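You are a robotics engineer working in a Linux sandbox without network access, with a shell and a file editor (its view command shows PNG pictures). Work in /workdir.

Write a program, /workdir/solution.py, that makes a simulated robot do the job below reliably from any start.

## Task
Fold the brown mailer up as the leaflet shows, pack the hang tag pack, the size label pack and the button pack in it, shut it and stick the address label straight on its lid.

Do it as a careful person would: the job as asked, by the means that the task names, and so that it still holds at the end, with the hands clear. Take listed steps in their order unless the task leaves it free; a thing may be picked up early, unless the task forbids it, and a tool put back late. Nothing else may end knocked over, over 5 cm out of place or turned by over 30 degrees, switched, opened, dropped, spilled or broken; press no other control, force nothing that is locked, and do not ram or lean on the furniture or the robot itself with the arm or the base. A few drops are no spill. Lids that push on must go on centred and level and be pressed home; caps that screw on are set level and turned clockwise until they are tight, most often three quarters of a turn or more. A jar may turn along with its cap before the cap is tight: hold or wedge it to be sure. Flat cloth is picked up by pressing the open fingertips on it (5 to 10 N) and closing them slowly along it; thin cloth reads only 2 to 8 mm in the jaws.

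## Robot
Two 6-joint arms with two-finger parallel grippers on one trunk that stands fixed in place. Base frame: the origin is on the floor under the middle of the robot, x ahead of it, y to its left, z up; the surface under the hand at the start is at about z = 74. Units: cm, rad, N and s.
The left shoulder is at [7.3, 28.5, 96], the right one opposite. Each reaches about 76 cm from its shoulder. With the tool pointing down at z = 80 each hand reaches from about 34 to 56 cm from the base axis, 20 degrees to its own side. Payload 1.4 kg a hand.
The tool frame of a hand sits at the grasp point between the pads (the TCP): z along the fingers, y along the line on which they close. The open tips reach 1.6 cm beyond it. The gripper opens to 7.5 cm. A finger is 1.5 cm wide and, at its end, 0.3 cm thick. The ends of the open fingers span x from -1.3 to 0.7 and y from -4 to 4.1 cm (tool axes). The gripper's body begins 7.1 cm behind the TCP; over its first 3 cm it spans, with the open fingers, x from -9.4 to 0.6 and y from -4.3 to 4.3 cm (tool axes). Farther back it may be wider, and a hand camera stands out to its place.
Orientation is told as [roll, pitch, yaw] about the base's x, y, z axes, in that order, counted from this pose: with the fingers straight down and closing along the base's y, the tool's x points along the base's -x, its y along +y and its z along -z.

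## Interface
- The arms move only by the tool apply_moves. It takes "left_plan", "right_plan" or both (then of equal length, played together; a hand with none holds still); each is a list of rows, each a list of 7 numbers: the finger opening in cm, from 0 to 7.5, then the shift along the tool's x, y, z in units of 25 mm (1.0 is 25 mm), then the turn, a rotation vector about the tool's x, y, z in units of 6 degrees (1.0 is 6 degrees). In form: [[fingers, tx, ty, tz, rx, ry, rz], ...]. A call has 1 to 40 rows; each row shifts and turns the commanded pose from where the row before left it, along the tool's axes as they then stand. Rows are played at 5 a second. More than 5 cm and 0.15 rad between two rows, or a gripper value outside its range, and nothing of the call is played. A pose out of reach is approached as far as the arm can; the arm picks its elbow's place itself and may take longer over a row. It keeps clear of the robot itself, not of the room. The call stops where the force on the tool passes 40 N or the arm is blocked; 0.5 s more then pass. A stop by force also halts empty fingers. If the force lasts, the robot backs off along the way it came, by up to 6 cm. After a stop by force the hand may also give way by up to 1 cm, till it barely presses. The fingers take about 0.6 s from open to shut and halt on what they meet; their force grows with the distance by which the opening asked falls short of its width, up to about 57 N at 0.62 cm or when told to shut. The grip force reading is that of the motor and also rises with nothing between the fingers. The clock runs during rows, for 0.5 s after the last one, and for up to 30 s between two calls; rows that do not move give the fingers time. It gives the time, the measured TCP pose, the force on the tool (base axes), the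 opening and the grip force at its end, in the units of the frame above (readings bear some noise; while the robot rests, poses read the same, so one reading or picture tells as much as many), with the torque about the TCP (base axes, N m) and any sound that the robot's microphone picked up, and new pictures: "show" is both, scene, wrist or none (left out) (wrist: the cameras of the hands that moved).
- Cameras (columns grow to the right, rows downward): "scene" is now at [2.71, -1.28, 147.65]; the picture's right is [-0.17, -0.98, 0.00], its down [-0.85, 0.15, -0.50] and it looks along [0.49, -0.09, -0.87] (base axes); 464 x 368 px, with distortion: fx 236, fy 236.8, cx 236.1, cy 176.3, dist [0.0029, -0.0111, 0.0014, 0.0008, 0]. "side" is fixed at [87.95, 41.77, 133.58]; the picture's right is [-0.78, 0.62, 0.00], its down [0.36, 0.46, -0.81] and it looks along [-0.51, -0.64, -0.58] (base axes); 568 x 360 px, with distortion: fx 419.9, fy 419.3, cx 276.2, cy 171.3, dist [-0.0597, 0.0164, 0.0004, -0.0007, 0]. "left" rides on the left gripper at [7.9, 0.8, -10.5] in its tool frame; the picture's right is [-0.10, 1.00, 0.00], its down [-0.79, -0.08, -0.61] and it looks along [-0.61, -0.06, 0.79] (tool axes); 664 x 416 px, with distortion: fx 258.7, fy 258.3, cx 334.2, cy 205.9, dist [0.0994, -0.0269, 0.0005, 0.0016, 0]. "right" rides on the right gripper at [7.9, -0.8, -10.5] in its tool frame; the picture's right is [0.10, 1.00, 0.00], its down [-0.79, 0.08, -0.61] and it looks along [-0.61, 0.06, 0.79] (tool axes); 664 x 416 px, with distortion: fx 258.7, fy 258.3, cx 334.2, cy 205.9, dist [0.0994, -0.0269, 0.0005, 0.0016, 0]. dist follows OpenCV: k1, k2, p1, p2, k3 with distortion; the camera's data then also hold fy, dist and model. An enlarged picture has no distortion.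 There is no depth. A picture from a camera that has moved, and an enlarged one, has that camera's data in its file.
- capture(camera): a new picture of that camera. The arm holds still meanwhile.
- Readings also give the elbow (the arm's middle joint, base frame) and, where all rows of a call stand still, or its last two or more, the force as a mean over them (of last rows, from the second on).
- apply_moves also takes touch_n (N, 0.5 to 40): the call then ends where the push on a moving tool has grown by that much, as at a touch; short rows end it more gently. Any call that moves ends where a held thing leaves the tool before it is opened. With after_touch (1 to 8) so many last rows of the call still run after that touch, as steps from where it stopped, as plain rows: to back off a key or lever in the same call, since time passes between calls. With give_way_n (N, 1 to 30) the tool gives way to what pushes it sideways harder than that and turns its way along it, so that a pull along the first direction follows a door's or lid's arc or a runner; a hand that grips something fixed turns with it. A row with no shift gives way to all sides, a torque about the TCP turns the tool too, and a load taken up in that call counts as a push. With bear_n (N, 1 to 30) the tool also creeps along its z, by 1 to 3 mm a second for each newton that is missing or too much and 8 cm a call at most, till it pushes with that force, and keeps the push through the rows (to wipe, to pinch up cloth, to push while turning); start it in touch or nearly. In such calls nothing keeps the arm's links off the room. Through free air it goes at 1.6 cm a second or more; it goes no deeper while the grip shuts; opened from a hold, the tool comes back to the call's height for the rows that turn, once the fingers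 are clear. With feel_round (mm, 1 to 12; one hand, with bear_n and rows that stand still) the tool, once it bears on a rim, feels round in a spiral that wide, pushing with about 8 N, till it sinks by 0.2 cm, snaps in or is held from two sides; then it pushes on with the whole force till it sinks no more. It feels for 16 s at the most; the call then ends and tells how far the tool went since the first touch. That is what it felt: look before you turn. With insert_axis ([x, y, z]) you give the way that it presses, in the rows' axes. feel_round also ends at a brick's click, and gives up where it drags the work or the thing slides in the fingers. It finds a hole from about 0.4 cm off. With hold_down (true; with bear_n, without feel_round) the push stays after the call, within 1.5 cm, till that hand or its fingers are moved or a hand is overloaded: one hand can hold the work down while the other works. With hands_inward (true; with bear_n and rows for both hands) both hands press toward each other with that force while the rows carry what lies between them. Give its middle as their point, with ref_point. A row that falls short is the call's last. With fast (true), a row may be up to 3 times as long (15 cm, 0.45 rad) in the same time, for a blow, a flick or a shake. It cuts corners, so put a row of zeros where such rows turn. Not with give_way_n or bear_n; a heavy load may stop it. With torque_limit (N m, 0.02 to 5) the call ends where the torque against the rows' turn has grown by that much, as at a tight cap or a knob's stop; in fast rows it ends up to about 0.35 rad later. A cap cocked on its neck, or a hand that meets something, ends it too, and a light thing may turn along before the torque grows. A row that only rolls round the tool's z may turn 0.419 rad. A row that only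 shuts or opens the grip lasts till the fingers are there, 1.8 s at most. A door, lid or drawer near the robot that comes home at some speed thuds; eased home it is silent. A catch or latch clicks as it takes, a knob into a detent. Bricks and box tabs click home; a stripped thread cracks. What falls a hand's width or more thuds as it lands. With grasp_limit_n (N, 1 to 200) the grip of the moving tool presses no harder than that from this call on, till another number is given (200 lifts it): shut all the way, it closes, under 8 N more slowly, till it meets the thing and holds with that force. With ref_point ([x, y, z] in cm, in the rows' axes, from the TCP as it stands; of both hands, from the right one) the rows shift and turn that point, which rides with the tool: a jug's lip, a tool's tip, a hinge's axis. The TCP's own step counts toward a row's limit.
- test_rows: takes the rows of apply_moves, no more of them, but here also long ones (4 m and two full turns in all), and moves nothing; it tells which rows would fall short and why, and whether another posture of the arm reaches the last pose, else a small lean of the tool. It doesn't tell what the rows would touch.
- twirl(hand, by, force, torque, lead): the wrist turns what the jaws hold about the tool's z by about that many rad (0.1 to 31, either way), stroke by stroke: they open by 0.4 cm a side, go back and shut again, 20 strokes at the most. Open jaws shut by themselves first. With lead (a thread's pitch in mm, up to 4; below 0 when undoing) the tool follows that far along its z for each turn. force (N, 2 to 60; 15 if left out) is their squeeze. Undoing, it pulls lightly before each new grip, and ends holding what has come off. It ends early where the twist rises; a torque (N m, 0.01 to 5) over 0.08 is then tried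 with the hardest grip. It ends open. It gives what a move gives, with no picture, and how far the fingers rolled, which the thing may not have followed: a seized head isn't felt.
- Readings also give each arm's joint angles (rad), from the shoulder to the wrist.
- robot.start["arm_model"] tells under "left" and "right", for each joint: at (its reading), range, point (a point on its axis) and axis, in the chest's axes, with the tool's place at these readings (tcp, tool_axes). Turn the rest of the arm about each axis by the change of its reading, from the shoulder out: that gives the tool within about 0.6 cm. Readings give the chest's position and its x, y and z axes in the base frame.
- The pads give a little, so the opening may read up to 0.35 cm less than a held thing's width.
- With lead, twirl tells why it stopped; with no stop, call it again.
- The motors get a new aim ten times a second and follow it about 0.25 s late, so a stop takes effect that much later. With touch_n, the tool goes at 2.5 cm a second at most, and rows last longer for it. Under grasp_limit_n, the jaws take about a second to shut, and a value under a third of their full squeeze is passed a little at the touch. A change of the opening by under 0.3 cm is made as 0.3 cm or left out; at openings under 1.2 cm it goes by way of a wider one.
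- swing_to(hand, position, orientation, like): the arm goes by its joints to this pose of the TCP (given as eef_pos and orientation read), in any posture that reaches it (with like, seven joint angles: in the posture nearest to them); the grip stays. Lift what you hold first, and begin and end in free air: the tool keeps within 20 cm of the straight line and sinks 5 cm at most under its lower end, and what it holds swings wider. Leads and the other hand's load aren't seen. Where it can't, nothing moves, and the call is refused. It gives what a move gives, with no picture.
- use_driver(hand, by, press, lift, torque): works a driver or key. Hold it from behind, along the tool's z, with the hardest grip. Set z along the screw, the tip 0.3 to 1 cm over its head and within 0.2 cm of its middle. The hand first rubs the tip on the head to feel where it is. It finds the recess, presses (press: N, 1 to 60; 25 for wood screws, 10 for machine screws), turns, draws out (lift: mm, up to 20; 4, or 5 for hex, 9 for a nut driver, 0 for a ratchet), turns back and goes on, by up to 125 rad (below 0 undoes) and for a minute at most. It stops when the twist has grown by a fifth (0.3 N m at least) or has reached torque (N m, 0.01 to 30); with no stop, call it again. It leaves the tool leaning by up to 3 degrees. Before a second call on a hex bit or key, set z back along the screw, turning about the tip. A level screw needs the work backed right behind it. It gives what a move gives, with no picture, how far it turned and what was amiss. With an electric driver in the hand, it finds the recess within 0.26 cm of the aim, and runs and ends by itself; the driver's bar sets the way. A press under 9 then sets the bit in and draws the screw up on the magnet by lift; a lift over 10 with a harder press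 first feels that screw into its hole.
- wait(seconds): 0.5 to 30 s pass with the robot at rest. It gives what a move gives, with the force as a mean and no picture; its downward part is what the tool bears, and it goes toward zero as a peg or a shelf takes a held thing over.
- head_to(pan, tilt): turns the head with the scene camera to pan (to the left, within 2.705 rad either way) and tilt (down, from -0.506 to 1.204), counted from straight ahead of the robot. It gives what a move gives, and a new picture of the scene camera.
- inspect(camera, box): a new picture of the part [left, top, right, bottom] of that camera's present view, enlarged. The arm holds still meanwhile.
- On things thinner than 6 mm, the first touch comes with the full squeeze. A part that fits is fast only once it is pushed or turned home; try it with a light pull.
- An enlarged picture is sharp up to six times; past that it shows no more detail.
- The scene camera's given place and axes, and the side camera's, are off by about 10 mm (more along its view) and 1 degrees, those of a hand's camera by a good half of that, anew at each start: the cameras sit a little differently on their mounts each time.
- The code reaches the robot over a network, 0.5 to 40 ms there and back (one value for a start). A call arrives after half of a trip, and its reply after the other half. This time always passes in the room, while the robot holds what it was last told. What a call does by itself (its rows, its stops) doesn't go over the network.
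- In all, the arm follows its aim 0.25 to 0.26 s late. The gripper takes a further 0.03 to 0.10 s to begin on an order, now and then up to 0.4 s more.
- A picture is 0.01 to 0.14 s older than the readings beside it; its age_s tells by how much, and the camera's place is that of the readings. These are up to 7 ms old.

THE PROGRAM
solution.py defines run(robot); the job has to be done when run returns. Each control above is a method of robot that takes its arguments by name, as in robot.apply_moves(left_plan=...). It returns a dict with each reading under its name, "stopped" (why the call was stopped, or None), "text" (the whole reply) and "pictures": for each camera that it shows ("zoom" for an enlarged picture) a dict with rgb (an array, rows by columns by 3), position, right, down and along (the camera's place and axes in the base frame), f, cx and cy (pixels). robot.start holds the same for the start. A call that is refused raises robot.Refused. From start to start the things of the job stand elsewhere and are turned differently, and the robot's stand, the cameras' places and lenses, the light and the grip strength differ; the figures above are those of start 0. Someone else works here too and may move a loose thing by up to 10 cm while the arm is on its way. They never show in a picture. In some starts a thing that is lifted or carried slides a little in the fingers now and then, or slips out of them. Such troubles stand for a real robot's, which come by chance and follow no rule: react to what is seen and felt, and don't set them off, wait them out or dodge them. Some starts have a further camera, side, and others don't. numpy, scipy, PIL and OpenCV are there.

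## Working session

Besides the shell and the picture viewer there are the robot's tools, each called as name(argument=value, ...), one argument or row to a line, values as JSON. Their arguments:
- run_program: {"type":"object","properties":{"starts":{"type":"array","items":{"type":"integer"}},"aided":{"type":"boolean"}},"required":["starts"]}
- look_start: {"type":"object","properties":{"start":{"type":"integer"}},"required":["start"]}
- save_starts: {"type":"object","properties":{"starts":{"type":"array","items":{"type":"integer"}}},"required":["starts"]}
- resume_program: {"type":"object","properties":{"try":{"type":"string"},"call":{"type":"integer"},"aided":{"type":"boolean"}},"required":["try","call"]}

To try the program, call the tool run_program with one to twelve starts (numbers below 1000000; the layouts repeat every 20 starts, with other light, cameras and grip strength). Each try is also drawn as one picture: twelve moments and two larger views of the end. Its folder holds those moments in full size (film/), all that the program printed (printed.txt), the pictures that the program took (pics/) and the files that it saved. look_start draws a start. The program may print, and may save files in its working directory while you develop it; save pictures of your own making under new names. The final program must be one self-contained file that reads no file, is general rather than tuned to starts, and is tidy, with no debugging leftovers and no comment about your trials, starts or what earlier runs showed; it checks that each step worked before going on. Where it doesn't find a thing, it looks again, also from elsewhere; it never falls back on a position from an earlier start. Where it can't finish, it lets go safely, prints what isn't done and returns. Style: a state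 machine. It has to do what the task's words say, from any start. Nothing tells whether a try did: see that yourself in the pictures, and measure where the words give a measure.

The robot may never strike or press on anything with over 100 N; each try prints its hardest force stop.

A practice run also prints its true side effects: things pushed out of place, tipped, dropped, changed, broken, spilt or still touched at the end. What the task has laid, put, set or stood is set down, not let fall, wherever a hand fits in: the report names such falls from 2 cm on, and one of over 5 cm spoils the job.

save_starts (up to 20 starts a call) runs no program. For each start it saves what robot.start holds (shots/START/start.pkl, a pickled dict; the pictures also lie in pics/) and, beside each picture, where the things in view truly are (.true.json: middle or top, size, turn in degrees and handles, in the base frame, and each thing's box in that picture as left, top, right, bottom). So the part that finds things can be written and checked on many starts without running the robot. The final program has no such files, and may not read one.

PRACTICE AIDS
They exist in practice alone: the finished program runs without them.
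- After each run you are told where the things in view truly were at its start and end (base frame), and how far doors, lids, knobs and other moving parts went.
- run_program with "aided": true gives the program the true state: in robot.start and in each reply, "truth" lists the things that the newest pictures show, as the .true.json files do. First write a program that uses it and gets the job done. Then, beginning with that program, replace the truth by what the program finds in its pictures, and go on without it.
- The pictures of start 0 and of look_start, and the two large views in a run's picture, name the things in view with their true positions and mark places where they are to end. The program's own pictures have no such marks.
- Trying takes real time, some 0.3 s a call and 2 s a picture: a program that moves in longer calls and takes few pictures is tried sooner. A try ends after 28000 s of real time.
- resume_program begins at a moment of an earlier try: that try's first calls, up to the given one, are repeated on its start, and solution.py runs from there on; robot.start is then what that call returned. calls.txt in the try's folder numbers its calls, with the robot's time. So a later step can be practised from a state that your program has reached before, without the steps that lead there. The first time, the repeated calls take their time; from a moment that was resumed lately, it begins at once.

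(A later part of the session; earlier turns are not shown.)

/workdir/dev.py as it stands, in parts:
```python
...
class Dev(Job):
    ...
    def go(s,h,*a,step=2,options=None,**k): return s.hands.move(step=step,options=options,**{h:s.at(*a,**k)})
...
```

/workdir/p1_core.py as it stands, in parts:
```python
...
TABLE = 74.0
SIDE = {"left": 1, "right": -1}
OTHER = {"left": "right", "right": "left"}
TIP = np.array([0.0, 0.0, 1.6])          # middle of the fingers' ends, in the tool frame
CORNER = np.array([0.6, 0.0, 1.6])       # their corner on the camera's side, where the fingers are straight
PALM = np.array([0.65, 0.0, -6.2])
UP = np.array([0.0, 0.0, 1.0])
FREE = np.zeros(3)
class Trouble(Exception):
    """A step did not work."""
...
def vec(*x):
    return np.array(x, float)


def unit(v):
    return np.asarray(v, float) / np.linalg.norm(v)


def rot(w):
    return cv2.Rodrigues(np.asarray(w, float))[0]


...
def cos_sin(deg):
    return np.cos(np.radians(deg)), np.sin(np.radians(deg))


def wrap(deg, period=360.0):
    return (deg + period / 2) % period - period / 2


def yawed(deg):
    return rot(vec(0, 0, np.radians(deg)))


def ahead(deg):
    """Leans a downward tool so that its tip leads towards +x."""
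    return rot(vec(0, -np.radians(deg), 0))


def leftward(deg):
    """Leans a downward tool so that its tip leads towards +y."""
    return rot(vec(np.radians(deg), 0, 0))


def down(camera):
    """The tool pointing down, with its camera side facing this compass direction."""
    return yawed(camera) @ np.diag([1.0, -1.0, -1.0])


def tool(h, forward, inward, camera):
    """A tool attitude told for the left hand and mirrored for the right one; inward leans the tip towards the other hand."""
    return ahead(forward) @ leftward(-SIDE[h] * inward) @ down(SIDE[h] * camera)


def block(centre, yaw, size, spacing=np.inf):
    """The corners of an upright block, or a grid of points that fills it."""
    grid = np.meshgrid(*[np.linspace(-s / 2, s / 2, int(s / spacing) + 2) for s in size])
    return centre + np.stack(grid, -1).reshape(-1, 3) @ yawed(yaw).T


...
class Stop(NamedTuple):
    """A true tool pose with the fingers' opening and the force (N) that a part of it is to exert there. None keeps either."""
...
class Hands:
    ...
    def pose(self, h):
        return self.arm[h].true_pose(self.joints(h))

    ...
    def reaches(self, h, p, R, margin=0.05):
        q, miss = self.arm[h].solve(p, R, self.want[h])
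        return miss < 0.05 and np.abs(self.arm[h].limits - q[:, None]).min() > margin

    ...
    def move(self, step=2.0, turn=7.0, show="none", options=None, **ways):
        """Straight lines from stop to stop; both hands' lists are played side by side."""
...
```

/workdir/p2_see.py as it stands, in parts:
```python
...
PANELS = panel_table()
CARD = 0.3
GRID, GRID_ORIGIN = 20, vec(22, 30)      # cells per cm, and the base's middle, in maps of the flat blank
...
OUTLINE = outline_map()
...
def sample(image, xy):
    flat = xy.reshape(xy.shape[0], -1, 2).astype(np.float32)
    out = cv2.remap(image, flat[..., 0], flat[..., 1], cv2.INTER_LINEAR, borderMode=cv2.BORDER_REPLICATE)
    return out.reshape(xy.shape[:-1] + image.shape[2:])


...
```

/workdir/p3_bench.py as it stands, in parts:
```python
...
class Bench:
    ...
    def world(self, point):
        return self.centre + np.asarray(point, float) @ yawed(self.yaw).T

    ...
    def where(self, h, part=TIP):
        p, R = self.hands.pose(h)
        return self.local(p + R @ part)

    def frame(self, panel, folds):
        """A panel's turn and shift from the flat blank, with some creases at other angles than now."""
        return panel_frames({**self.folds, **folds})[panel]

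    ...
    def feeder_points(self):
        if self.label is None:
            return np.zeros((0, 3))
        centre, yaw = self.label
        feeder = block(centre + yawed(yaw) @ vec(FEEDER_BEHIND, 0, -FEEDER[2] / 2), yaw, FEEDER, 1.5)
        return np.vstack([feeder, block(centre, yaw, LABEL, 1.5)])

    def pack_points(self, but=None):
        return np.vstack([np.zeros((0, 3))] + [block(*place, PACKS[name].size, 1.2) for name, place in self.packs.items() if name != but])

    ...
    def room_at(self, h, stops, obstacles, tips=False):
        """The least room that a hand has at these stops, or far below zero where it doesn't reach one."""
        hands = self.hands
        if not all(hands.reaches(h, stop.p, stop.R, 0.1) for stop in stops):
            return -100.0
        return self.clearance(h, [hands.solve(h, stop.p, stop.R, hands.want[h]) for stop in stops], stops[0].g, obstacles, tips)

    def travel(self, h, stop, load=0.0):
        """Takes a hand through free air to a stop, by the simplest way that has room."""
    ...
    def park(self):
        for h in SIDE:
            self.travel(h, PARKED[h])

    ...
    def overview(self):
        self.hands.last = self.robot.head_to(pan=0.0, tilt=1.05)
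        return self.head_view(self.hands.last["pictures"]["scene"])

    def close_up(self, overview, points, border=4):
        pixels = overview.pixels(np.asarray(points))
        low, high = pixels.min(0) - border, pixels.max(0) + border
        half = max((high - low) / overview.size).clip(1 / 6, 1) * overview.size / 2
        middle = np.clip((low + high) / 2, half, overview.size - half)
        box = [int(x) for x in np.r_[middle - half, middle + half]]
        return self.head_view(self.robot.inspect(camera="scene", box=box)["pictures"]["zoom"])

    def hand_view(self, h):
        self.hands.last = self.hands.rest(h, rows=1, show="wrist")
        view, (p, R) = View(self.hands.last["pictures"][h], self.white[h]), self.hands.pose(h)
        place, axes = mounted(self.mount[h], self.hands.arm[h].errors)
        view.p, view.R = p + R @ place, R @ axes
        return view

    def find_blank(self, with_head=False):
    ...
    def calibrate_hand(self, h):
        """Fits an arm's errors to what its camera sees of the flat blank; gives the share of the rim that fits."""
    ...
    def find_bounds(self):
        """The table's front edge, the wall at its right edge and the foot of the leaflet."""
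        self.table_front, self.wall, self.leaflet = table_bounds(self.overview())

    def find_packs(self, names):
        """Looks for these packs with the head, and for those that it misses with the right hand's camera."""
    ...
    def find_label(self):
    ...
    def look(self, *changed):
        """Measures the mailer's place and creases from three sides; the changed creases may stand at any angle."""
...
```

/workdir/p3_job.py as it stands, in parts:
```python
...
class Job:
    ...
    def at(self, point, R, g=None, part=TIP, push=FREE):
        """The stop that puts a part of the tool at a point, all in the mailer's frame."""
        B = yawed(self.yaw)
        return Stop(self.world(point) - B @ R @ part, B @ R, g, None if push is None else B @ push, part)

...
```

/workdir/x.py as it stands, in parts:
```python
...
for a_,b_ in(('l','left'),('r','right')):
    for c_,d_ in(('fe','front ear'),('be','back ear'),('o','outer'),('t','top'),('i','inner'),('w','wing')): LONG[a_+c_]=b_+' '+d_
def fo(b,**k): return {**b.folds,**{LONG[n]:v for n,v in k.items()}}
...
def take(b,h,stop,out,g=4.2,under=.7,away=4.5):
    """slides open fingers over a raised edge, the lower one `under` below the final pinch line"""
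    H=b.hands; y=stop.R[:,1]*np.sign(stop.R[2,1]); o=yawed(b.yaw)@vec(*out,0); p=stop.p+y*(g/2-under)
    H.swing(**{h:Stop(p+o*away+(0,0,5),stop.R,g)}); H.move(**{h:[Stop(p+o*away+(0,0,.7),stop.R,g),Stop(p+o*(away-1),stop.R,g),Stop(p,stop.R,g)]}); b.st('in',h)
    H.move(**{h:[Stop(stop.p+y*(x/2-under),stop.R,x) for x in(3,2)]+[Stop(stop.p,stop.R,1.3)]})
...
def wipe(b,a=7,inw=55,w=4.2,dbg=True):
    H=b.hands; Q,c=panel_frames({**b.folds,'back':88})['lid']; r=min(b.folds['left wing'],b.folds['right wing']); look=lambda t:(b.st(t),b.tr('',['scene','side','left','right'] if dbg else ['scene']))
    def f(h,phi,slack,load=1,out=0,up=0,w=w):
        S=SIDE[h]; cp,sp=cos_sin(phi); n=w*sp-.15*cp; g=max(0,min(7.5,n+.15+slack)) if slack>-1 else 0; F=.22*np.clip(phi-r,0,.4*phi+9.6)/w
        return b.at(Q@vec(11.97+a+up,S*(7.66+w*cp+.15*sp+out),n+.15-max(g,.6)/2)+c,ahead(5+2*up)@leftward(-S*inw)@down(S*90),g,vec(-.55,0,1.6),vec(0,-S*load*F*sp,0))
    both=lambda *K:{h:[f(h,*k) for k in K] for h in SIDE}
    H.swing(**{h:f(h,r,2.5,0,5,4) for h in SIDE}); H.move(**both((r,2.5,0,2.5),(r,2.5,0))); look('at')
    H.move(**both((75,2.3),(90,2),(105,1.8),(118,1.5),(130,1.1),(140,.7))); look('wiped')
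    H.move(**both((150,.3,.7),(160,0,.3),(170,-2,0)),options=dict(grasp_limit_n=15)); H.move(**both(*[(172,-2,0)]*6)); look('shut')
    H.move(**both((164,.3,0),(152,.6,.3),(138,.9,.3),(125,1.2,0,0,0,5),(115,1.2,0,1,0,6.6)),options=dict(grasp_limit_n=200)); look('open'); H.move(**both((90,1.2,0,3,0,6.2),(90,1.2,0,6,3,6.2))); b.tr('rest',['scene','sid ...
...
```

```bash
cd /workdir && cat > p4_fold.py <<'E'


# ---------------------------------------------------------------- folding

def moment(stiffness, angle, rest=-np.inf):
    """What a crease holds against being bent to an angle (N cm): it is a spring until it yields."""
    return stiffness * np.clip(angle - rest, 0, 0.4 * angle + 9.6)


def sprung_back(angle):
    """Where a crease comes to rest after it was bent to an angle."""
    return 0.6 * (angle - 16)


class Folder(Bench):
    """The hands' work on the mailer. Each step leaves in self.folds what it expects the creases to be."""

    # ---- holding and letting go

    def press_on(self, h, spot, R, force):
        self.travel(h, self.at((*spot, 5), R, 0, CORNER))
        self.move(h, [self.at((*spot, z), R, 0, CORNER, -n * UP) for z, n in ((2, 0), (CARD, 0), (CARD, force))])

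    def lift_off(self, h, up=8):
        p, R = self.hands.goal(h)
        self.move(h, [Stop(p, R), Stop(p + up * UP, R)])

    def pinch_wall(self, h, force=10):
        """Takes a finished side wall between the fingers and presses it on the table."""
        def astride(z, g, n=0):
            return self.at((1 - 0.7 * (z - 3), 8.5 * SIDE[h], z), ahead(35) @ down(180), g, TIP, -n * UP)

        self.travel(h, astride(10, 3.5))
        self.move(h, astride(3, 3.5))
        self.hands.rest(h, 0)
        self.move(h, astride(3, 0, force))

    def let_go(self, h, back=9):
        hands = self.hands
        p, R = hands.pose(h)
        self.move(h, Stop(p, R))
        hands.rest(h, min(7.5, max(3.0, hands.width(h) + 1)), options=dict(grasp_limit_n=200))
        while back > 1 and not hands.reaches(h, p - back * R[:, 2], R):
            back -= 1
        self.move(h, Stop(p - back * R[:, 2], R))

    def press_ridge(self, h):
        """Holds the box down with the fingertips astride the outer corner of a side wall."""
        s, R = SIDE[h], tool(h, 8, 55, 180)
        upper = vec(0, np.sign(R[2, 1]) * 0.65, 1.6)
        stops = [self.at((-1, s * (8.25 + out), WALL_TOP + up), R, 1.3, upper, n * vec(0, -0.12 * s, -1))
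                 for up, out, n in ((4, 4, 0), (0.5, 2, 0), (0.4, -0.2, 0), (0, -0.2, 3), (0, 0, 16))]
        self.travel(h, stops[0])
        self.move(h, stops[1:])

    # ---- flaps that lie on the table

    def stroke(self, h, crease, out, length, R, angle, most_lean, squeeze, goal=168):
        """One fingertip stands on the card behind a crease. The other closes on the flap's edge and takes it up as the hand leans back."""
        hands, crease, out = self.hands, vec(*crease, CARD), vec(*out, 0)
        side, axis, press = -np.sign(R[:, 1] @ out), np.cross(out, UP), -15 * UP

        def stand(lean, g, push=FREE, up=0.0, asked=None):
            return self.at(foot + up * UP, rot(axis * np.radians(lean)) @ R, asked or g, vec(0.6, side * g / 2, 1.6), push)

        def footing(g):
            return vec(*self.where(h, vec(0.6, side * g / 2, 1.6))[:2], CARD)

        reach, height = length * vec(*cos_sin(angle))
        foot = crease - min(6.9 - reach, length + 0.3) * out
        while most_lean > 10 and not hands.reaches(h, *stand(most_lean, 3)[:2], 0.08):
            most_lean -= 2
        self.travel(h, stand(-3, 7.5, up=height + 3))
        self.move(h, [stand(-3, 7.5, up=0.6), stand(-3, 7.5), stand(-3, 7.5, press)])
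        foot = footing(7.5)
        behind = (crease - foot) @ out
        if angle < 31:
            self.move(h, [stand(-3, 7.2, press - n * out, asked=behind + 1) for n in range(1, 6)], options=dict(grasp_limit_n=squeeze))
            if hands.width(h) < behind + 0.7 * length:
                angle = np.degrees(np.arccos(max(0, (hands.width(h) - behind) / length)))
        if angle < 31:
            base, leans = hands.width(h) - reach, np.linspace(0, most_lean, int(most_lean / 8) + 2)[1:]
            spans = [base * c + np.sqrt(max(1, length ** 2 - (base * s + height) ** 2)) for c, s in map(cos_sin, leans)]
            self.move(h, [stand(a, g, press - 5 * out, asked=g - 1.5) for a, g in zip(leans, spans)], turn=8.2)
            lean, peak = most_lean, angle + most_lean
        else:
            top = min(most_lean, np.degrees(np.arcsin(min(1, (length - 1.5) / max(behind, 0.1)))))
            peak = min(goal, 90 + top + np.degrees(np.arcsin(min(1, behind * cos_sin(top)[0] / length))))
            stops = []
            for a in np.linspace(angle, peak, int(abs(peak - angle) / 8) + 2):
                lean = np.interp(a, [angle, 130, 150, 170], [0, top, top, top - 15 * (behind > length - 0.3)])
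                c, s = cos_sin(a - lean)
                span = behind * cos_sin(lean)[0] + length * c if c > 0 else behind * cos_sin(a)[1] / s
                stops.append(stand(lean, np.clip(span + 0.25, 1.25, 7.5), press - 3 * out * (a > 90)))
            self.move(h, stops + stops[-1:] * 2, turn=8.2, options=dict(grasp_limit_n=3 * squeeze))
        foot, g = footing(hands.width(h)), hands.width(h)
        self.move(h, [stand(lean * (1 - k / 5), g + (7.5 - g) * min(k, 4) / 4, press) for k in range(1, 6)], options=dict(grasp_limit_n=200))
        foot = footing(7.5)
        self.move(h, [stand(0, 7.5, press), stand(0, 7.5), stand(0, 7.5, up=1), stand(0, 7.5, up=length + 2.5)])
        return max(angle, sprung_back(peak))

    def fold_back_ear(self, side):
        name, s = side + " back ear", SIDE[side]
        self.folds[name] = self.stroke("right", (8.3, 8.5 * s), (0, s), 5.15, ahead(15) @ down(180), self.folds[name], 40, 5)

    def raise_front(self):
        self.folds["front"] = self.stroke("right", (-5.67, -4), (-1, 0), 6.18, leftward(25) @ down(270), self.folds["front"], 45, 6)

    def crease_inner_wall(self, h):
        s, top = SIDE[h], self.folds[h + " top"]
        angle = self.stroke(h, (-1, 15.45 * s), (0, s), 6.3, ahead(22) @ down(180), top + self.folds[h + " inner"], 36, 5, goal=135)
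        self.folds[h + " inner"] = angle - top

    # ---- flaps that stand

    def set_front(self):
        """Pushes the front wall over with the back of a shut finger until its ears give, so that it stays upright."""
        def pushing(angle, load, off=(0, 0, 0)):
            Q, t = self.frame("front", {"front": angle})
            outward, normal = -Q[:, 0], Q[:, 2]
            R = ahead(np.interp(angle, [80, 120], [20, 0])) @ leftward(20) @ down(270)
            s = np.sign(R[:, 1] @ (normal - outward))
            flank = R @ vec(0, -s * 0.19, 0.98)
            flank = unit(flank * (1, 0, 1))
            tip = Q @ vec(-11.85, -4, 0) + t + 1.2 * (flank if flank @ normal < 0 else -outward)
            return self.at(tip + off, R, 0, vec(0, s * 0.22, 1.6), load * moment(0.374, angle) / (5 if angle > 70 else 6.18) * normal)

        start = self.folds["front"]
        self.press_on("left", (3, 6), tool("left", 20, 30, 130), 17)
        self.travel("right", pushing(start, 0, (-2, 0, 4)))
        way = [pushing(start, 0, (-1.5, 0, 0)), pushing(start, 0)] + [pushing(a, 1) for a in (78, 90, 105, 120, 133) if a > start]
        self.move("right", way + [pushing(136 + 2 * load, load) for load in (1.5, 2, 2, 2.5, 2.5, 3, 3, 3.2, 3.2, 3.2)])
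        self.move("right", [pushing(*x) for x in ((138, 2), (133, 1), (120, 0.7), (100, 0.4), (80, 0), (70, 0), (70, 0, (0, 0, 5)))])
        self.folds.update({"front": 84, "left front ear": -8, "right front ear": -8})
        self.lift_off("left")

    def fold_front_ear(self, h):
        """Pinches the ear from above and turns it right round."""
        hands, s, name = self.hands, SIDE[h], h + " front ear"

        def pinching(angle, g=None, up=0.0):
            Q, t = self.frame(name, {name: angle})
            z, x = Q[:, 0], -s * Q[:, 1]
            return self.at(Q @ vec(-9.07 - up, 12.2 * s, CARD / 2) + t, np.c_[x, np.cross(z, x), z], g, CORNER)

        self.press_on(OTHER[h], (1, -13 * s), tool(OTHER[h], 10, 25, 180), 15)
        start = first = self.folds[name]
        while first < start + 45 and not hands.reaches(h, *pinching(first)[:2], 0.04):
            first += 2
        R = pinching(first).R
        above, astride = (Stop(stop.p + (stop.R - R) @ CORNER, R, 4) for stop in (pinching(start, up=6), pinching(start)))
        self.travel(h, above)
        self.move(h, [astride, pinching(first, 3), pinching(first + 3, 0)])
        hands.rest(h, 0)
        self.move(h, [pinching(a) for a in [*np.arange(first + 10, 166, 12), 166, 166, *np.linspace(166, 88, 7)]])
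        hands.rest(h, 2.5, rows=1)
        self.move(h, pinching(88, 2.5, 7))
        self.folds[name] = 86
        self.lift_off(OTHER[h])

    def crease_outer_wall(self, h):
        """Pinches the raised inner wall and takes the outer wall up by it."""
        hands, s = self.hands, SIDE[h]
        start, top, rest = self.folds[h + " outer"], self.folds[h + " top"], self.folds[h + " inner"]
        steep = max(top + rest, 55 - start)

        def pinching(outer, inner, g=None, up=0.0, load=0):
            folds = {h + " outer": outer, h + " inner": inner - top}
            (Q, t), R = self.frame(h + " inner", folds), leftward(-s * (90 - outer - inner)) @ ahead(15) @ down(180)
            push = load * moment(0.255, outer, start) / 6.5 * self.frame(h + " outer", folds)[0][:, 2]
            return self.at(Q @ vec(0, 19.4 * s, CARD / 2) + t - up * R[:, 2], R, g, CORNER, push)

        self.press_on(OTHER[h], (0, -3 * s), tool(OTHER[h], 10, 32, 180), 15)
        stop, R = pinching(start, top + rest), pinching(start, steep).R
        astride = Stop(stop.p + (stop.R - R) @ CORNER, R, 4)
        self.travel(h, Stop(astride.p - 5 * R[:, 2], R, 4))
        self.move(h, [astride, pinching(start, steep, 3), pinching(start, steep, 0)])
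        hands.rest(h, 0)
        self.move(h, [pinching(a, np.interp(a, [40, 90], [steep, 25]), load=1) for a in [*np.arange(start + 10, 90, 10), 90, 90]])
        self.move(h, [pinching(*x) for x in ((75, 28), (60, 32), (46, 36))])
        hands.rest(h, 3, rows=1)
        self.move(h, pinching(46, 36, 3, 7))
        self.folds[h + " outer"] = 42
        self.lift_off(OTHER[h])

    def hold_back_up(self):
        """Cranks the back wall up by its ears, hand over hand; the left hand then keeps it up and the box down."""
        hands = self.hands

        def take_ear(h):
            name = h + " back ear"
            riding = self.frame(name, {name: 90})[0].T @ ahead(3) @ down(180)

            def pinching(angle, g=None, back=0.0, press=0.0, ear=self.folds[name]):
                Q, t = self.frame(name, {"back": angle, name: ear})
                return self.at(Q @ (vec(8.45, 11.15 * SIDE[h], CARD / 2) - back * riding[:, 2]) + t, Q @ riding, g, TIP, -press * UP)

            self.travel(h, pinching(self.folds["back"], 4, 7))
            self.move(h, pinching(self.folds["back"], 4))
            hands.rest(h, 0, rows=1)
            return pinching

        right = None
        if self.folds["back"] < 36:
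            right = take_ear("right")
            self.move("right", [right(a, press=1.5) for a in np.linspace(self.folds["back"], 46, 7)])
            self.folds["back"] = 46
        left = take_ear("left")
        if right:
            self.move("right", right(46, 0))
            hands.rest("right", 3, rows=1)
            self.move("right", right(46, 3, 8))
            self.travel("right", PARKED["right"])
        held = left(86, press=8, ear=90)
        tip, edge = yawed(self.yaw) @ leftward(2.5) @ yawed(-self.yaw), self.world((0, 8.83, 0.1))
        self.move("left", [left(a, press=2) for a in np.linspace(self.folds["back"], 86, 7)]
                  + [held, held._replace(p=edge + tip @ (held.p - edge), R=tip @ held.R)])
        self.folds["back"] = 86

    def roll_wall(self, h):
        """One fingertip rolls the inner wall over the ears while the other backs the outer wall; then the palm presses the tabs home."""
        hands, s, forward = self.hands, SIDE[h], ahead(46) @ down(180)
        outer0, top0, inner0 = (self.folds[f"{h} {name}"] for name in ("outer", "top", "inner"))

        def rolling(outer, top, inner, radius, gap=0.2, off=0.0, load=1):
            outer, top, inner = max(outer, outer0), max(top, top0), max(inner, inner0)
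            folds = {h + " outer": outer, h + " top": top, h + " inner": inner}
            (Q, t), (P, c) = self.frame(h + " inner", folds), self.frame(h + " outer", folds)
            lead = Q @ vec(2.7, s * (15.81 + radius), 0) + t
            across = lead - (P @ vec(2.7, s * 13.13, -gap) + c)
            lean = np.clip(np.degrees(np.arctan2(across[2], -s * across[1])), 0, np.interp(outer, [45, 85], [38, 56]))
            g = np.clip(np.hypot(across[1], max(across[2], 0)), 1.3, 5)
            on_inner = moment(0.24, inner, inner0 - 3) / radius
            on_outer = max(0, 0.255 * (outer - outer0) - on_inner * (radius + 7 * cos_sin(top + inner)[0])) / 4.3 * (outer > 85)
            push = load * (on_inner * Q[:, 2] + on_outer * P[:, 2])
            push[0] = 0.2 * abs(push[1])
            return self.at(lead - off * Q[:, 2], leftward(-s * lean) @ forward, g, vec(0.3, -s * g / 2, 1.6), push)

        def astride(z, g, force=0, v=8.5, u=2.7):
            return self.at((u, s * v, z), forward, g, TIP, -force * UP)._replace(part=PALM)

        clear = rolling(0, 0, 0, 2.4, off=2.8, load=0)
        self.travel(h, clear._replace(p=clear.p + yawed(self.yaw) @ vec(-3, 3 * s, 7)))
        self.move(h, [clear._replace(p=clear.p + yawed(self.yaw) @ vec(-2, 2.5 * s, 1)), clear, rolling(0, 0, 0, 2.4, load=0)])
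        self.move(h, [rolling(*x) for x in ((55, 3, inner0 + 3, 2.4), (70, 6, inner0 + 10, 2.5), (85, 8, 60, 2.6), (88, 10, 74, 2.7), (89, 12, 88, 2.8))])
        self.move(h, [rolling(*x, gap=0.1) for x in ((89, 12, 105, 2.9), (89, 12, 122, 3), (89, 20, 132, 3.2))])
        self.move(h, [astride(z, g, n, 9.1 - g / 2) for z, g, n in ((3.6, 2, 0), (3.1, 1.6, 0), (2.7, 1.3, 0), (2.2, 1.3, 8))])
        self.move(h, [astride(1.9, 1.3, 12)] * 2)
        self.folds.update({h + " outer": 90, h + " top": 85, h + " inner": 95})
        self.seat_tabs(h)
        p, R = hands.pose(h)
        self.move(h, [Stop(p, R, 1.3, -3 * UP, PALM), astride(2.7, 1.3)], options=dict(grasp_limit_n=200))
        self.move(h, [astride(2.7, 3)] * 2 + [astride(10, 3, u=-4.3)])

    def seat_tabs(self, h):
        """With the palm on the wall's top, the fingers gently bring the tabs over their slots until they are heard to take."""
        hands = self.hands

        def press(force, g, limit):
            self.move(h, [Stop(*hands.pose(h), g, -force * UP, PALM)] * 3, options=dict(grasp_limit_n=limit))

        hands.clicks = 0
        for force in (24, 27, 29):
            hands.rest(h, 0, rows=4, options=dict(grasp_limit_n=4))
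            for n in (17, 21, force):
                press(n, 0, 4)
            press(force, 1.3, 200)
            if hands.clicks >= 2:
                return press(27, 1.3, 200)
            press(10, 1.3, 200)

    # ---- the lid

    def crease_wings(self):
        """Both hands pinch the lid's wings and turn them in, one after the other."""
        c, s = cos_sin(48)

        def pinching(h, angle, g=None, back=0.0, turn=0.0):
            z, x = vec(-c, -SIDE[h] * s, 0), vec(-s, SIDE[h] * c, 0)
            Q, t = self.frame(h + " wing", {h + " wing": angle})
            R = Q @ leftward(SIDE[h] * turn) @ np.c_[x, np.cross(z, x), z]
            return self.at(Q @ (vec(19.37, SIDE[h] * 11.56, CARD / 2) - back * z) + t, R, g)

        def both(angles, *how):
            self.hands.move(**{h: [pinching(h, a, *how) for a in angles[h]] for h in SIDE})

        start, rest = {h: self.folds[h + " wing"] for h in SIDE}, sprung_back(120)
        for h in SIDE:
            self.travel(h, pinching(h, start[h], 4, 5, 12))
        both({h: [start[h]] for h in SIDE}, 4)
        both({h: [start[h]] * 4 for h in SIDE}, 0)
        both({"left": np.linspace(start["left"], 90, 11).clip(None, 30), "right": np.linspace(start["right"], 132, 11).clip(None, 120)})
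        both({"left": [30] * 6, "right": np.linspace(120, 50, 6)})
        both({"left": np.linspace(36, 132, 9).clip(None, 120), "right": [50] * 9})
        both({"left": np.linspace(120, rest, 5), "right": np.linspace(50, rest, 5)})
        both({h: [rest] * 2 for h in SIDE}, 2.5)
        both({h: [rest] for h in SIDE}, 2.5, 6)
        self.folds.update({h + " wing": rest for h in SIDE})

    def flatten_wings(self):
        """With one finger behind the lid, each hand wipes its wing round and pinches it flat, so that it stays square."""
        Q, t = self.frame("lid", {"back": 88})

        def wiping(h, angle, slack, load=1.0, out=0.0, up=0.0, radius=4.2):
            rest = self.folds[h + " wing"]
            c, s = cos_sin(rest if angle is None else angle)
            depth = radius * s - CARD / 2 * c + CARD / 2
            g = np.clip(depth + slack, 0, 7.5)
            point = Q @ vec(18.97 + up, SIDE[h] * (7.66 + radius * c + CARD / 2 * s + out), depth - max(g, 0.6) / 2) + t
            push = load * moment(0.22, angle or 0, rest) / radius * s
            return self.at(point, tool(h, 5 + 2 * up, 55, 90), g, vec(-0.55, 0, 1.6), vec(0, -SIDE[h] * push, 0))

        def both(steps, **how):
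            self.hands.move(**{h: [wiping(h, *step) for step in steps] for h in SIDE}, **how)

        for h in SIDE:
            self.travel(h, wiping(h, None, 2.5, 0, 5, 4))
        both([(None, 2.5, 0, 2.5), (None, 2.5, 0)])
        both([step for step in ((75, 2.3), (90, 2), (105, 1.8), (118, 1.5), (130, 1.1), (140, 0.7)) if step[0] > self.folds["left wing"]])
        both([(150, 0.3, 0.7), (160, 0, 0.3), (170, -2, 0)], options=dict(grasp_limit_n=15))
        both([(172, -2, 0)] * 6)
        both([(164, 0.3, 0), (152, 0.6, 0.3), (138, 0.9, 0.3), (125, 1.2, 0, 0, 0, 5), (115, 1.2, 0, 1, 0, 6.6)], options=dict(grasp_limit_n=200))
        both([(90, 1.2, 0, 3, 0, 6.2), (90, 1.2, 0, 6, 3, 6.2)])
        self.folds.update({h + " wing": 90 for h in SIDE})

    def crease_tuck(self):
        """Pinches the tuck flap from above and bends it forward."""
        hands, lid0, tuck0 = self.hands, self.folds["lid"], self.folds["tuck"]

        def pinching(lid, tuck, lean, g=0.0, off=-CARD / 2, up=0.0):
            Q, t = self.frame("tuck", {"lid": lid, "tuck": max(tuck, tuck0)})
            R = ahead(lean) @ down(270)
            return self.at(Q @ vec(26.85 + up, 0, -off) + t, R, g, vec(0, np.sign(R[0, 1]) * g / 2, 1.6))

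        top = 85
        while top > 60 and not hands.reaches("right", *pinching(-15, top, top - 15)[:2], 0.06):
            top -= 3
        self.press_ridge("left")
        self.travel("right", pinching(lid0, 0, 35, 4, 2, 4))
        self.move("right", [pinching(lid0, *x) for x in ((0, 30, 4, 1.8), (8, 28, 2.5, 0.6), (16, 26, 1.2, 0.2), (25, 25))])
        hands.rest("right", 0)
        bends = (-5, 36), (-9, 47), (-13, 58), (-15, top), (-15, top), (-9, 55), (-3, 45), (0, 36)
        self.move("right", [pinching(lid, tuck, lid + tuck) for lid, tuck in bends])
        self.move("right", [pinching(0, 36, 36, 4, 1.85, up) for up in (0, 0, 3)])
        self.folds["tuck"] = 33
        self.lift_off("left")

    def shut_lid(self):
        """The front fingertip curls the tuck flap in and draws the lid down; the rear one lands on the lid and presses it home."""
        g, radius, v = 5.4, 3.7, 1.5
        lid0, tuck0 = self.folds["lid"], self.folds["tuck"]
        rear = vec(0, np.sign(down(270)[0, 1]) * g / 2, 1.6)

        def touches(lid, tuck, clear=0.0, off=0.0, up=0.0):
            """Where the front fingertip is on the flap, and how far from its crease the rear one is on the lid."""
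            folds = {"back": 90, "lid": lid, "tuck": tuck}
            (Q, t), (L, e) = self.frame("tuck", folds), self.frame("lid", folds)
            front = Q @ vec(22.95 + radius + up, v, -off) + t
            along, _, depth = L.T @ (front - e)
            along -= np.sqrt(max(0, g * g - (depth + clear) ** 2))
            return front, L @ vec(along, v, -clear) + e, along - 11.97, Q, L

        def curling(lid, tuck, clear=0.0, lean=None, load=1, off=0.0, up=0.0):
            front, back, lever, Q, L = touches(lid, tuck, clear, off, up)
            (c, s), on_tuck = cos_sin(tuck), moment(0.33, tuck, tuck0) / radius
            lacking = moment(0.65, lid, lid0) - on_tuck * (radius + 11 * c)
            push = on_tuck * Q[:, 2] + (lacking / max(11 * s, 5) * Q[:, 0] if clear else lacking / lever * L[:, 2])
            lean = np.degrees(np.arctan2(*(back - front)[[2, 0]])) if lean is None else lean
            return self.at(front, ahead(lean) @ down(270), g, rear * (1, -1, 1), load * push)

        def pressing(lid, load=1.0, lean=-4, off=0.0):
            lever, (L, e) = touches(69, 111)[2], self.frame("lid", {"back": 90, "lid": lid})
            return self.at(L @ vec(11.97 + lever, v, -off) + e, ahead(lean) @ down(270), g, rear, load * moment(0.65, lid, lid0) / lever * L[:, 2])

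        self.press_ridge("left")
        self.travel("right", curling(lid0, tuck0, 1, 30, 0, 2, 2.5))
        self.move("right", [curling(lid0, tuck0, 1, 28, 0, 1.5), curling(lid0, tuck0, 1, 24, 0, 0.2)])
        self.move("right", [curling(max(lid, lid0), max(tuck, tuck0 + more), 1, lean) for lid, tuck, more, lean in ((14, 45, 8, 20), (28, 55, 14, 16), (36, 65, 18, 14))])
        self.move("right", [curling(*x) for x in ((40, 80, 1.2), (42, 92, 1), (43, 102, 0.7), (45, 107), (45, 108), (45, 108))])
        self.move("right", [curling(*x) for x in ((52, 114), (58, 114), (58, 114), (64, 113), (69, 111), (69, 111))])
        self.move("right", [pressing(*x) for x in ((71, 1, 20), (73, 1, 8), (75,), (82, 1.5), (82, 1.5), (89, 1.8), (89, 1.8), (92, 2.7), (92, 2.7), (92, 2.7))])
        self.move("right", [pressing(90, 0), pressing(88, 0, off=3), pressing(88, 0, off=8)])
        self.folds.update({"lid": 91, "tuck": 88})
        self.lift_off("left")
E
cat > p5_job.py <<'E'


# ---------------------------------------------------------------- moving things

# Places on the blank for the left and the right fingertip to slide it by.
DRAG_SPOTS = [((0, 13), (0, -13)), ((16, 0), (-9, 0)), ((-9, 0), (16, 0)), ((0, -13), (0, 13))]
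LABEL_PLACE = vec(0, -2.1, LID_TOP)      # as the leaflet shows it from above
LABEL_HANGS = 35                         # how steeply the label hangs from the fingers


def blank_gap(pose, points):
    """The least distance from the flat blank at (x, y, yaw) to these points."""
    local = (points - vec(*pose[:2], 0)) @ yawed(pose[2])
    return sample(OUTLINE, (local[:, :2] + GRID_ORIGIN) * GRID).min() if len(points) else np.inf


def pack_stop(centre, camera, lean, g, up=0.0):
    """The right hand across a pack, leaning about the line on which its fingers close."""
    c, s = cos_sin(lean)
    R = yawed(camera - 180) @ ahead(lean) @ down(180)
    return Stop(centre + yawed(camera) @ vec(lean / 25, 0, 0.7 * c + 0.65 * abs(s) - 0.5 + up) - 0.9 * R[:, 2], R, g)


class Packer(Folder):
    """Slides the mailer about, and handles the packs and the label."""

    # ---- the mailer

    def work_place(self):
        """Where the hands reach every fold, as near as feeder, leaflet and the table's edges allow."""
        fixed = np.vstack([self.feeder_points(), self.leaflet])
        places = [vec(x, y, 0) for x in np.arange(max(31, self.table_front + 7), 42, 0.5) for y in np.arange(max(-9, self.wall + 37), 0, 0.5)]
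        return min(places, key=lambda p: np.hypot(p[0] - 36, p[1] + 4) + 10 * max(0, 1.5 - blank_gap(p, fixed)))

    def off_place(self):
        """By how many times its tolerance the mailer is off the work place."""
        off = vec(*self.centre[:2], wrap(self.yaw)) - self.work_place()
        return np.abs(off / (1.0, 1.0, 2.5)).max()

    def way_to_place(self):
        """The blank's poses on its way to the work place, clear of what stays where it is."""
        start, goal = vec(*self.centre[:2], wrap(self.yaw)), self.work_place()
        fixed = np.vstack([self.feeder_points(), self.leaflet, np.linspace((10, self.wall, 0), (80, self.wall, 0), 70)])

        def through(*poses):
            return np.vstack([start] + [np.linspace(a, b, int(np.abs((b - a) / (1.5, 1.5, 4)).max()) + 2)[1:] for a, b in zip((start,) + poses, poses)])

        turning_places = [goal[:2] + (dx, dy) for dx in (0, 3, 6) for dy in (-4, 0, 4)]
        ways = [through(goal)] + [through(vec(*p, start[2]), vec(*p, 0), goal) for p in turning_places]
        return min(ways, key=lambda way: sum(0.1 + max(0, 1.4 - blank_gap(pose, fixed)) ** 2 for pose in way))

    def slide_blank(self, way):
        """Slides the blank along the first part of its way under two pressed fingertips."""
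        hands, obstacles = self.hands, self.obstacles()
        way = way[np.abs(way[:, 2] - way[0, 2]) < 36]
        spots = max(DRAG_SPOTS, key=lambda pair: (yawed(way[[0, -1], 2].mean())[:2, :2] @ np.subtract(*pair))[1])
        plans = {}
        for h, spot in zip(SIDE, spots):
            options = []
            for lean in (0, 15, -12, 30):
                for shift in (0, 3.5, -3.5):
                    point = vec(*spot, CARD) + shift * (vec(1, 0, 0) if spot[0] == 0 else vec(0, 1, 0))
                    R = ahead(lean) @ down(180)
                    stops = [Stop(vec(x, y, TABLE) + yawed(yaw) @ point - R @ CORNER, R, 0, FREE, CORNER) for x, y, yaw in way]
                    options.append((min(1.5, self.room_at(h, stops[::3] + stops[-1:], obstacles)), stops))
            plans[h] = max(options, key=lambda option: option[0])[1]
        for h, (first, *_) in plans.items():
            self.travel(h, first._replace(p=first.p + 4 * UP))
        hands.move(**{h: [stops[0]._replace(p=stops[0].p + UP), stops[0], stops[0]._replace(push=-9 * UP)] for h, stops in plans.items()})
        offsets = {h: hands.pose(h)[0] - stops[0].p for h, stops in plans.items()}

        def sliding(h):
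            stops = plans[h]
            headings = [unit(b.p - a.p + 1e-9) for a, b in zip(stops, stops[1:])]
            return [stop._replace(p=stop.p + offsets[h], push=6 * (0.8 * heading - UP)) for stop, heading in zip(stops, headings[:1] + headings)]

        hands.move(step=1, **{h: sliding(h) for h in SIDE})
        ends = {h: sliding(h)[-1] for h in SIDE}
        hands.move(**{h: [end._replace(p=end.p + (end.p - hands.pose(h)[0]) * (1, 1, 0))] * 2 for h, end in ends.items()})
        hands.move(**{h: [Stop(hands.pose(h)[0] + up * UP, ends[h].R) for up in (0, 5)] for h in SIDE})
        self.centre, self.yaw = vec(*way[-1, :2], TABLE), way[-1, 2]

    def carry_box(self):
        """Takes the box by its finished side walls and slides it to the work place."""
        hands = self.hands
        for h in SIDE:
            self.pinch_wall(h, 0)
        holds = {h: (self.local(hands.goal(h)[0]), yawed(-self.yaw) @ hands.goal(h)[1]) for h in SIDE}
        *place, self.yaw = self.work_place()
        self.centre = vec(*place, TABLE)
        hands.move(step=1, turn=3, **{h: [self.at(p, R, 0, FREE)] * 2 for h, (p, R) in holds.items()})
        for h in SIDE:
            self.let_go(h)

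    # ---- the packs

    def grasp(self, name, centre, yaw, leans=(0, 10, -12, 20, 30, -25, 40, 50)):
        """The camera side and the least lean with which the right hand can take a pack there."""
        obstacles = self.obstacles(but=name)
        for lean in leans:
            for camera in (yaw, yaw + 180):
                if self.room_at("right", [pack_stop(centre, camera, lean, PACKS[name].size[1] + 2, up) for up in (0, 7)], obstacles) > 0.5:
                    return camera, lean

    def pack_in_way(self, way):
        return next((name for name, place in self.packs.items() if self.near_way(name, place, way, 3.0)), None)

    @staticmethod
    def near_way(name, place, way, margin):
        points = block(*place, PACKS[name].size, 1.5)
        return any(blank_gap(pose, points) < margin for pose in way)

    def free_spot(self, name, lean, way):
        """The nearest place beside the blank's way where a pack can be put down with this lean and taken again upright."""
        size, others, now = PACKS[name].size, cKDTree(self.pack_points(but=name)), self.packs[name][0]
        spots = [(vec(x, y, now[2]), yaw) for x in np.arange(max(23, self.table_front + 6), 57, 1.5)
                 for y in np.arange(max(-44, self.wall + 5), -16, 1.5) for yaw in (180, 225, 135, 270)]
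        for place in sorted(spots, key=lambda spot: np.linalg.norm(spot[0] - now)):
            room = block(*place, size + (0, 3, 0), 1.5)
            if room[:, 1].min() < self.wall + 1 or others.query(room)[0].min() < 1.5 or self.near_way(name, place, way[::-1], 4.0):
                continue
            if (put := self.grasp(name, *place, [lean])) and self.grasp(name, *place, (0, 10)):
                return place[0], put[0]
        raise Trouble(f"there is no free place for the {name}")

    def take_pack(self, name, camera, lean):
        """Looks again from above the pack, and lifts it if it is still there."""
        hands, width = self.hands, PACKS[name].size[1]
        centre, yaw = self.packs[name]
        self.travel("right", pack_stop(centre, camera, lean, width + 2, 7))
        seen = fit_pack(self.hand_view("right"), name, centre, yaw)
        if seen is None or np.linalg.norm(seen[0] - centre) > 2:
            raise Trouble(f"the {name} is not where it was")
        centre, camera = seen[0], camera + wrap(seen[1] - camera, 180)
        self.move("right", [pack_stop(centre, camera, lean, width + 2, up) for up in (2.5, 0)])
        hands.rest("right", 0, rows=3, options=dict(grasp_limit_n=15))
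        self.move("right", pack_stop(centre, camera, lean, 0, 4))
        del self.packs[name]
        self.check_held(name)

    def check_held(self, name):
        if abs(self.hands.width("right") - PACKS[name].size[1]) > 0.7:
            raise Trouble(f"the {name} is not in the fingers")

    def put_pack(self, name, stop_at):
        """Sets the held pack down; stop_at gives the hand's stop at a height over its place."""
        hands = self.hands
        self.move("right", [stop_at(1.5), stop_at(0), stop_at(0)._replace(push=-3 * UP)])
        self.check_held(name)
        hands.rest("right", PACKS[name].size[1] + 0.8, options=dict(grasp_limit_n=200))
        self.move("right", [stop_at(0.3)._replace(g=None), stop_at(3)._replace(g=None)])

    def shift_pack(self, name, way):
        """Takes a pack to where it is out of the way and easy to reach."""
        found = self.grasp(name, *self.packs[name])
        if found is None:
            return self.draw_pack_in(name)
        centre, camera = self.free_spot(name, found[1], way)
        self.take_pack(name, *found)
        self.travel("right", pack_stop(centre, camera, found[1], 0, 4), load=3.5)
        self.put_pack(name, lambda up: pack_stop(centre, camera, found[1], 0, up))
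        self.packs[name] = centre, camera

    def draw_pack_in(self, name):
        """Hooks the fingertips behind a pack that is too far to grasp and draws it nearer."""
        centre, yaw = self.packs[name]
        heading = np.degrees(np.arctan2(centre[1] + 28.5, centre[0] - 7.3))
        away, R = yawed(heading)[:, 0], yawed(heading) @ ahead(45) @ down(180)
        behind = ((block(centre, yaw, PACKS[name].size) - centre) @ away).max() + 2

        def hooking(along, up):
            return Stop(vec(*centre[:2], TABLE + up) + along * away - R @ CORNER, R, 3)

        self.travel("right", hooking(behind - 1, 6))
        self.move("right", [hooking(behind, 2.5), hooking(behind, 0.7), hooking(behind - 11, 0.7), hooking(behind - 10, 1), hooking(behind - 11, 6)], step=1.2)

    def pack(self, name, camera, lean, level):
        """Lays a pack in the middle of the box, on top of those that are there."""
        def over(up, u=0.6, v=0.0, forward=9):
            stop = pack_stop(vec(u, v, CARD + (level + 0.5) * 1.7 + 0.2 + up), 270, lean, 0)
            return self.at(stop.p + 0.9 * stop.R[:, 2], ahead(forward) @ stop.R, 0, vec(0, 0, 0.9))

        high = 8.5 - 1.7 * level
        self.take_pack(name, camera, lean)
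        self.travel("right", over(high, -1, -19, 15), load=3.5)
        self.check_held(name)
        self.move("right", over(high, -0.3, 0, 15))
        self.put_pack(name, over)
        self.move("right", [over(*x)._replace(g=None) for x in ((high, -0.5, 0, 15), (high + 1, -3, -6, 15))])

    # ---- the label

    def take_label(self):
        """Pinches the label's free end and peels it off the feeder."""
        def pinching(along, up, g):
            centre, heading = self.label
            R = yawed(heading) @ ahead(60) @ down(90)
            return Stop(centre + yawed(heading) @ vec(along - 2.8, 0, up) - R @ TIP, R, g)

        self.travel("left", pinching(-5, 7, 2.6))
        seen = fit_label(self.hand_view("left"), *self.label)
        if seen is None or np.linalg.norm(seen[0] - self.label[0]) > 2:
            raise Trouble("the label is not where it was")
        self.label = seen
        self.move("left", [pinching(-5, 1, 2.6), pinching(-3, 0.2, 2.6), pinching(0, 0.2, 2.6), pinching(0, 0.2, 2.6)])
        self.move("left", [pinching(0, 0.4, 1.3)] + [pinching(0, 0.7, 0)] * 3)
        self.move("left", [pinching(*x, 0) for x in ((0, 1.5), (0.3, 3), (0.3, 4.5), (-1, 7))], step=1)

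    def stick_label(self):
        """Lays the held label on the lid, far end first; the right hand holds it down while the left one lets go."""
        hands, R = self.hands, ahead(60) @ down(90)
        hanging = ahead(-LABEL_HANGS)

        def laying(u, up, g=0.0):
            return self.at(LABEL_PLACE + (u, 0, up) + shift, turn @ R, g)

        shift, turn = np.zeros(3), np.eye(3)
        self.travel("left", laying(-1.6, 6.5), load=6)
        axes = yawed(self.yaw) @ hanging
        expected = self.world(self.where("left")) + 2.8 * axes[:, 0]
        seen = fit_hanging_label(self.close_up(self.overview(), block(expected, 0, (12, 12, 6))), expected, axes)
        if seen is None:
            raise Trouble("the label is not in the fingers")
        along, across, twist = seen
        turn = hanging @ yawed(-twist) @ hanging.T
        shift = 2.8 * hanging[:, 0] - turn @ hanging @ vec(2.8 + along, across, 0)
        self.move("left", [laying(*x) for x in ((-1.6, 4.4), (-1.6, 4.4), (-1.65, 3.6), (-2.15, 2.6), (-2.5, 1.6), (-2.65, 0.8))], step=1)
        holding = [self.at(LABEL_PLACE + (1.5, v, up), tool("right", 5, 35, 90), 0, CORNER, -n * UP) for v, up, n in ((-3, 5, 0), (0, 1, 0), (0, 0, 0), (0, 0, 6))]
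        self.travel("right", holding[0])
        self.move("right", holding[1:])
        self.move("left", [laying(-2.5, 1.1, 1.3)] * 3)
        self.move("left", [laying(*x, 1.3) for x in ((-3.5, 1.2), (-5, 1.4), (-7, 2), (-8, 6))], step=1)
        self.lift_off("right", 4)
        self.travel("left", LOOKOUT["left"])

    def rub_label(self):
        """Presses the label down all along its length."""
        def touching(u, up, n=0):
            return self.at(LABEL_PLACE + (u, 0, up), ahead(10) @ down(180), 3.6, CORNER, -n * UP)

        self.travel("right", touching(3, 4))
        self.move("right", [touching(u, *x) for u in (3.2, 1.6, 0, -1.6, -3.2) for x in ((1,), (0,), (0, 8), (0, 8), (0,), (1,))])
        self.lift_off("right", 5)


# ---------------------------------------------------------------- the job

class State(Enum):
    SURVEY = "finding the things"
    CALIBRATE = "calibrating the hands"
    PLACE = "putting the blank in its place"
    BACK_EARS = "folding the back ears"
    FRONT_WALL = "raising the front wall"
    INNER_WALLS = "creasing the inner walls"
    FRONT_EARS = "folding the front ears"
    OUTER_WALLS = "creasing the outer walls"
    SIDE_WALLS = "locking the side walls"
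    PACKS = "packing the packs"
    WINGS = "folding the lid's wings"
    LID = "shutting the lid"
    LABEL = "sticking the label on"
    DONE = "done"


class GiveUp(Exception):
    """A step has been tried too often."""


class Job(Packer):
    """The state machine. A state's method checks what was last seen, acts once if need be, and returns the next state."""
    BOTH = ("right", "left")

    def __init__(self, robot):
        super().__init__(robot)
        self.state, self.tries, self.calibrated, self.packed = State.SURVEY, Counter(), set(), []

    def run(self):
        try:
            while self.state is not State.DONE:
                try:
                    self.state = getattr(self, "do_" + self.state.name.lower())()
                except (Trouble, self.robot.Refused) as trouble:
                    print(f"While {self.state.value}: {trouble}")
                    self.insist("recovering", 12)
                    self.recover()
        except GiveUp as reason:
            states = list(State)
            print(f"Gave up {reason}. Not done:", "; ".join(state.value for state in states[states.index(self.state):-1]))
        self.free_hands()

    def may_try(self, what, times):
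        self.tries[what] += 1
        return self.tries[what] <= times

    def insist(self, what, times):
        if not self.may_try(what, times):
            raise GiveUp(what)

    def free_hands(self):
        for h in SIDE:
            try:
                if self.hands.pose(h)[0][2] < TABLE + 16 or self.hands.opening[h] < 7.5:
                    self.let_go(h, 6)
                self.travel(h, LOOKOUT[h])
            except (Trouble, self.robot.Refused) as trouble:
                print(f"While freeing the {h} hand: {trouble}")

    def recover(self):
        self.free_hands()
        if len(self.calibrated) == 2:
            self.look(*PANELS)
            self.find_packs([name for name in PACKS if name not in self.packed])

    def locked(self, h):
        return self.folds[h + " outer"] > 80 and self.folds[h + " top"] + self.folds[h + " inner"] > 160

    def moved_to_place(self, slack):
        """Takes one step towards having the blank at the work place with no pack in the way, if that is needed."""
        way = self.way_to_place()
        if name := self.pack_in_way(way):
            self.insist("moving the " + name, 5)
            self.shift_pack(name, way)
            self.find_packs([name])
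        elif self.off_place() > slack and self.may_try(f"sliding the blank while {self.state.value}", 10):
            self.slide_blank(way)
            self.look()
        else:
            return False
        return True

    # ---- the states

    def do_survey(self):
        self.insist("looking for the things", 3)
        self.centre = vec(35, 0, TABLE)
        self.park()
        if self.find_blank(with_head=True) < 0.6:
            raise Trouble("the flat mailer is not clearly seen")
        self.find_bounds()
        return State.CALIBRATE

    def do_calibrate(self):
        for h in self.BOTH:
            if h not in self.calibrated:
                self.insist("calibrating the hands", 6)
                centre, yaw, share = self.centre, self.yaw, self.calibrate_hand(h)
                self.find_blank()
                if share > 0.7 and np.linalg.norm(self.centre - centre) < 0.3 and abs(wrap(self.yaw - yaw)) < 1:
                    self.calibrated.add(h)
                return State.CALIBRATE
        self.find_label()
        self.find_packs(PACKS)
        return State.PLACE

    def do_place(self):
        return State.PLACE if self.moved_to_place(1) else State.BACK_EARS

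    def do_back_ears(self):
        if self.moved_to_place(2.5):
            return State.BACK_EARS
        for side in self.BOTH:
            name = side + " back ear"
            if self.folds[name] < 82 and self.may_try(name, 8):
                self.fold_back_ear(side)
                self.look(name)
                return State.BACK_EARS
        return State.FRONT_WALL

    def do_front_wall(self):
        if self.moved_to_place(2.5):
            return State.FRONT_WALL
        if self.folds["front"] < 58:
            self.insist("raising the front wall", 9)
            self.raise_front()
        elif self.folds["front"] < 80 and self.may_try("setting the front wall", 3):
            self.set_front()
        else:
            return State.INNER_WALLS
        self.look("front")
        return State.FRONT_WALL

    def do_inner_walls(self):
        if self.moved_to_place(2.5):
            return State.INNER_WALLS
        for h in self.BOTH:
            if self.folds[h + " top"] + self.folds[h + " inner"] < 35:
                self.insist(f"creasing the {h} inner wall", 9)
                self.crease_inner_wall(h)
                self.look(h + " inner")
                return State.INNER_WALLS
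        return State.FRONT_EARS

    def do_front_ears(self):
        for h in self.BOTH:
            name = h + " front ear"
            if self.folds[name] < 78:
                self.insist("folding the " + name, 4)
                self.fold_front_ear(h)
                self.look(name)
                return State.FRONT_EARS
        return State.FRONT_EARS if self.moved_to_place(2) else State.OUTER_WALLS

    def do_outer_walls(self):
        for h in self.BOTH:
            if self.folds[h + " outer"] < 30:
                self.insist(f"creasing the {h} outer wall", 4)
                self.crease_outer_wall(h)
                self.look(h + " outer", h + " inner")
                return State.OUTER_WALLS
        return State.SIDE_WALLS

    def do_side_walls(self):
        for h in self.BOTH:
            if not self.locked(h):
                self.insist(f"locking the {h} wall", 4)
                if self.locked(OTHER[h]):
                    self.pinch_wall(OTHER[h])
                else:
                    self.hold_back_up()
                self.roll_wall(h)
                self.let_go(OTHER[h])
                self.look(h + " outer", h + " top", h + " inner", "back")
                return State.SIDE_WALLS
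        return State.PACKS

    def do_packs(self):
        if self.off_place() > 2.5 and self.may_try("moving the box", 3):
            self.carry_box()
            self.look()
            return State.PACKS
        waiting = [name for name in PACKS if name not in self.packed]
        if not waiting:
            return State.WINGS
        name = waiting[0]
        self.insist("packing the " + name, 6)
        self.find_packs(waiting)
        if name in self.packs:
            if found := self.grasp(name, *self.packs[name], (0, 10, 20)):
                self.pack(name, *found, len(self.packed))
                self.packed.append(name)
                self.look()
            else:
                self.shift_pack(name, self.way_to_place())
        return State.PACKS

    def do_wings(self):
        least = min(self.folds[h + " wing"] for h in SIDE)
        if least < 45:
            self.insist("creasing the wings", 3)
            self.crease_wings()
        elif least < 84 and self.may_try("flattening the wings", 3):
            self.flatten_wings()
        else:
            return State.LID
        self.look("left wing", "right wing", "lid")
        return State.WINGS

    def do_lid(self):
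        if self.folds["lid"] > 86:
            return State.LABEL
        if self.off_place() > 3.5 and self.may_try("moving the box", 5):
            self.carry_box()
        elif self.folds["tuck"] < 22:
            self.insist("creasing the tuck flap", 3)
            self.crease_tuck()
        else:
            self.insist("shutting the lid", 4)
            self.shut_lid()
        self.look("lid", "tuck")
        return State.LID

    def do_label(self):
        self.insist("sticking the label on", 3)
        self.find_label()
        self.take_label()
        self.stick_label()
        self.rub_label()
        self.look()
        return State.DONE


def run(robot):
    Job(robot).run()
E
```

```text
(no output)
```

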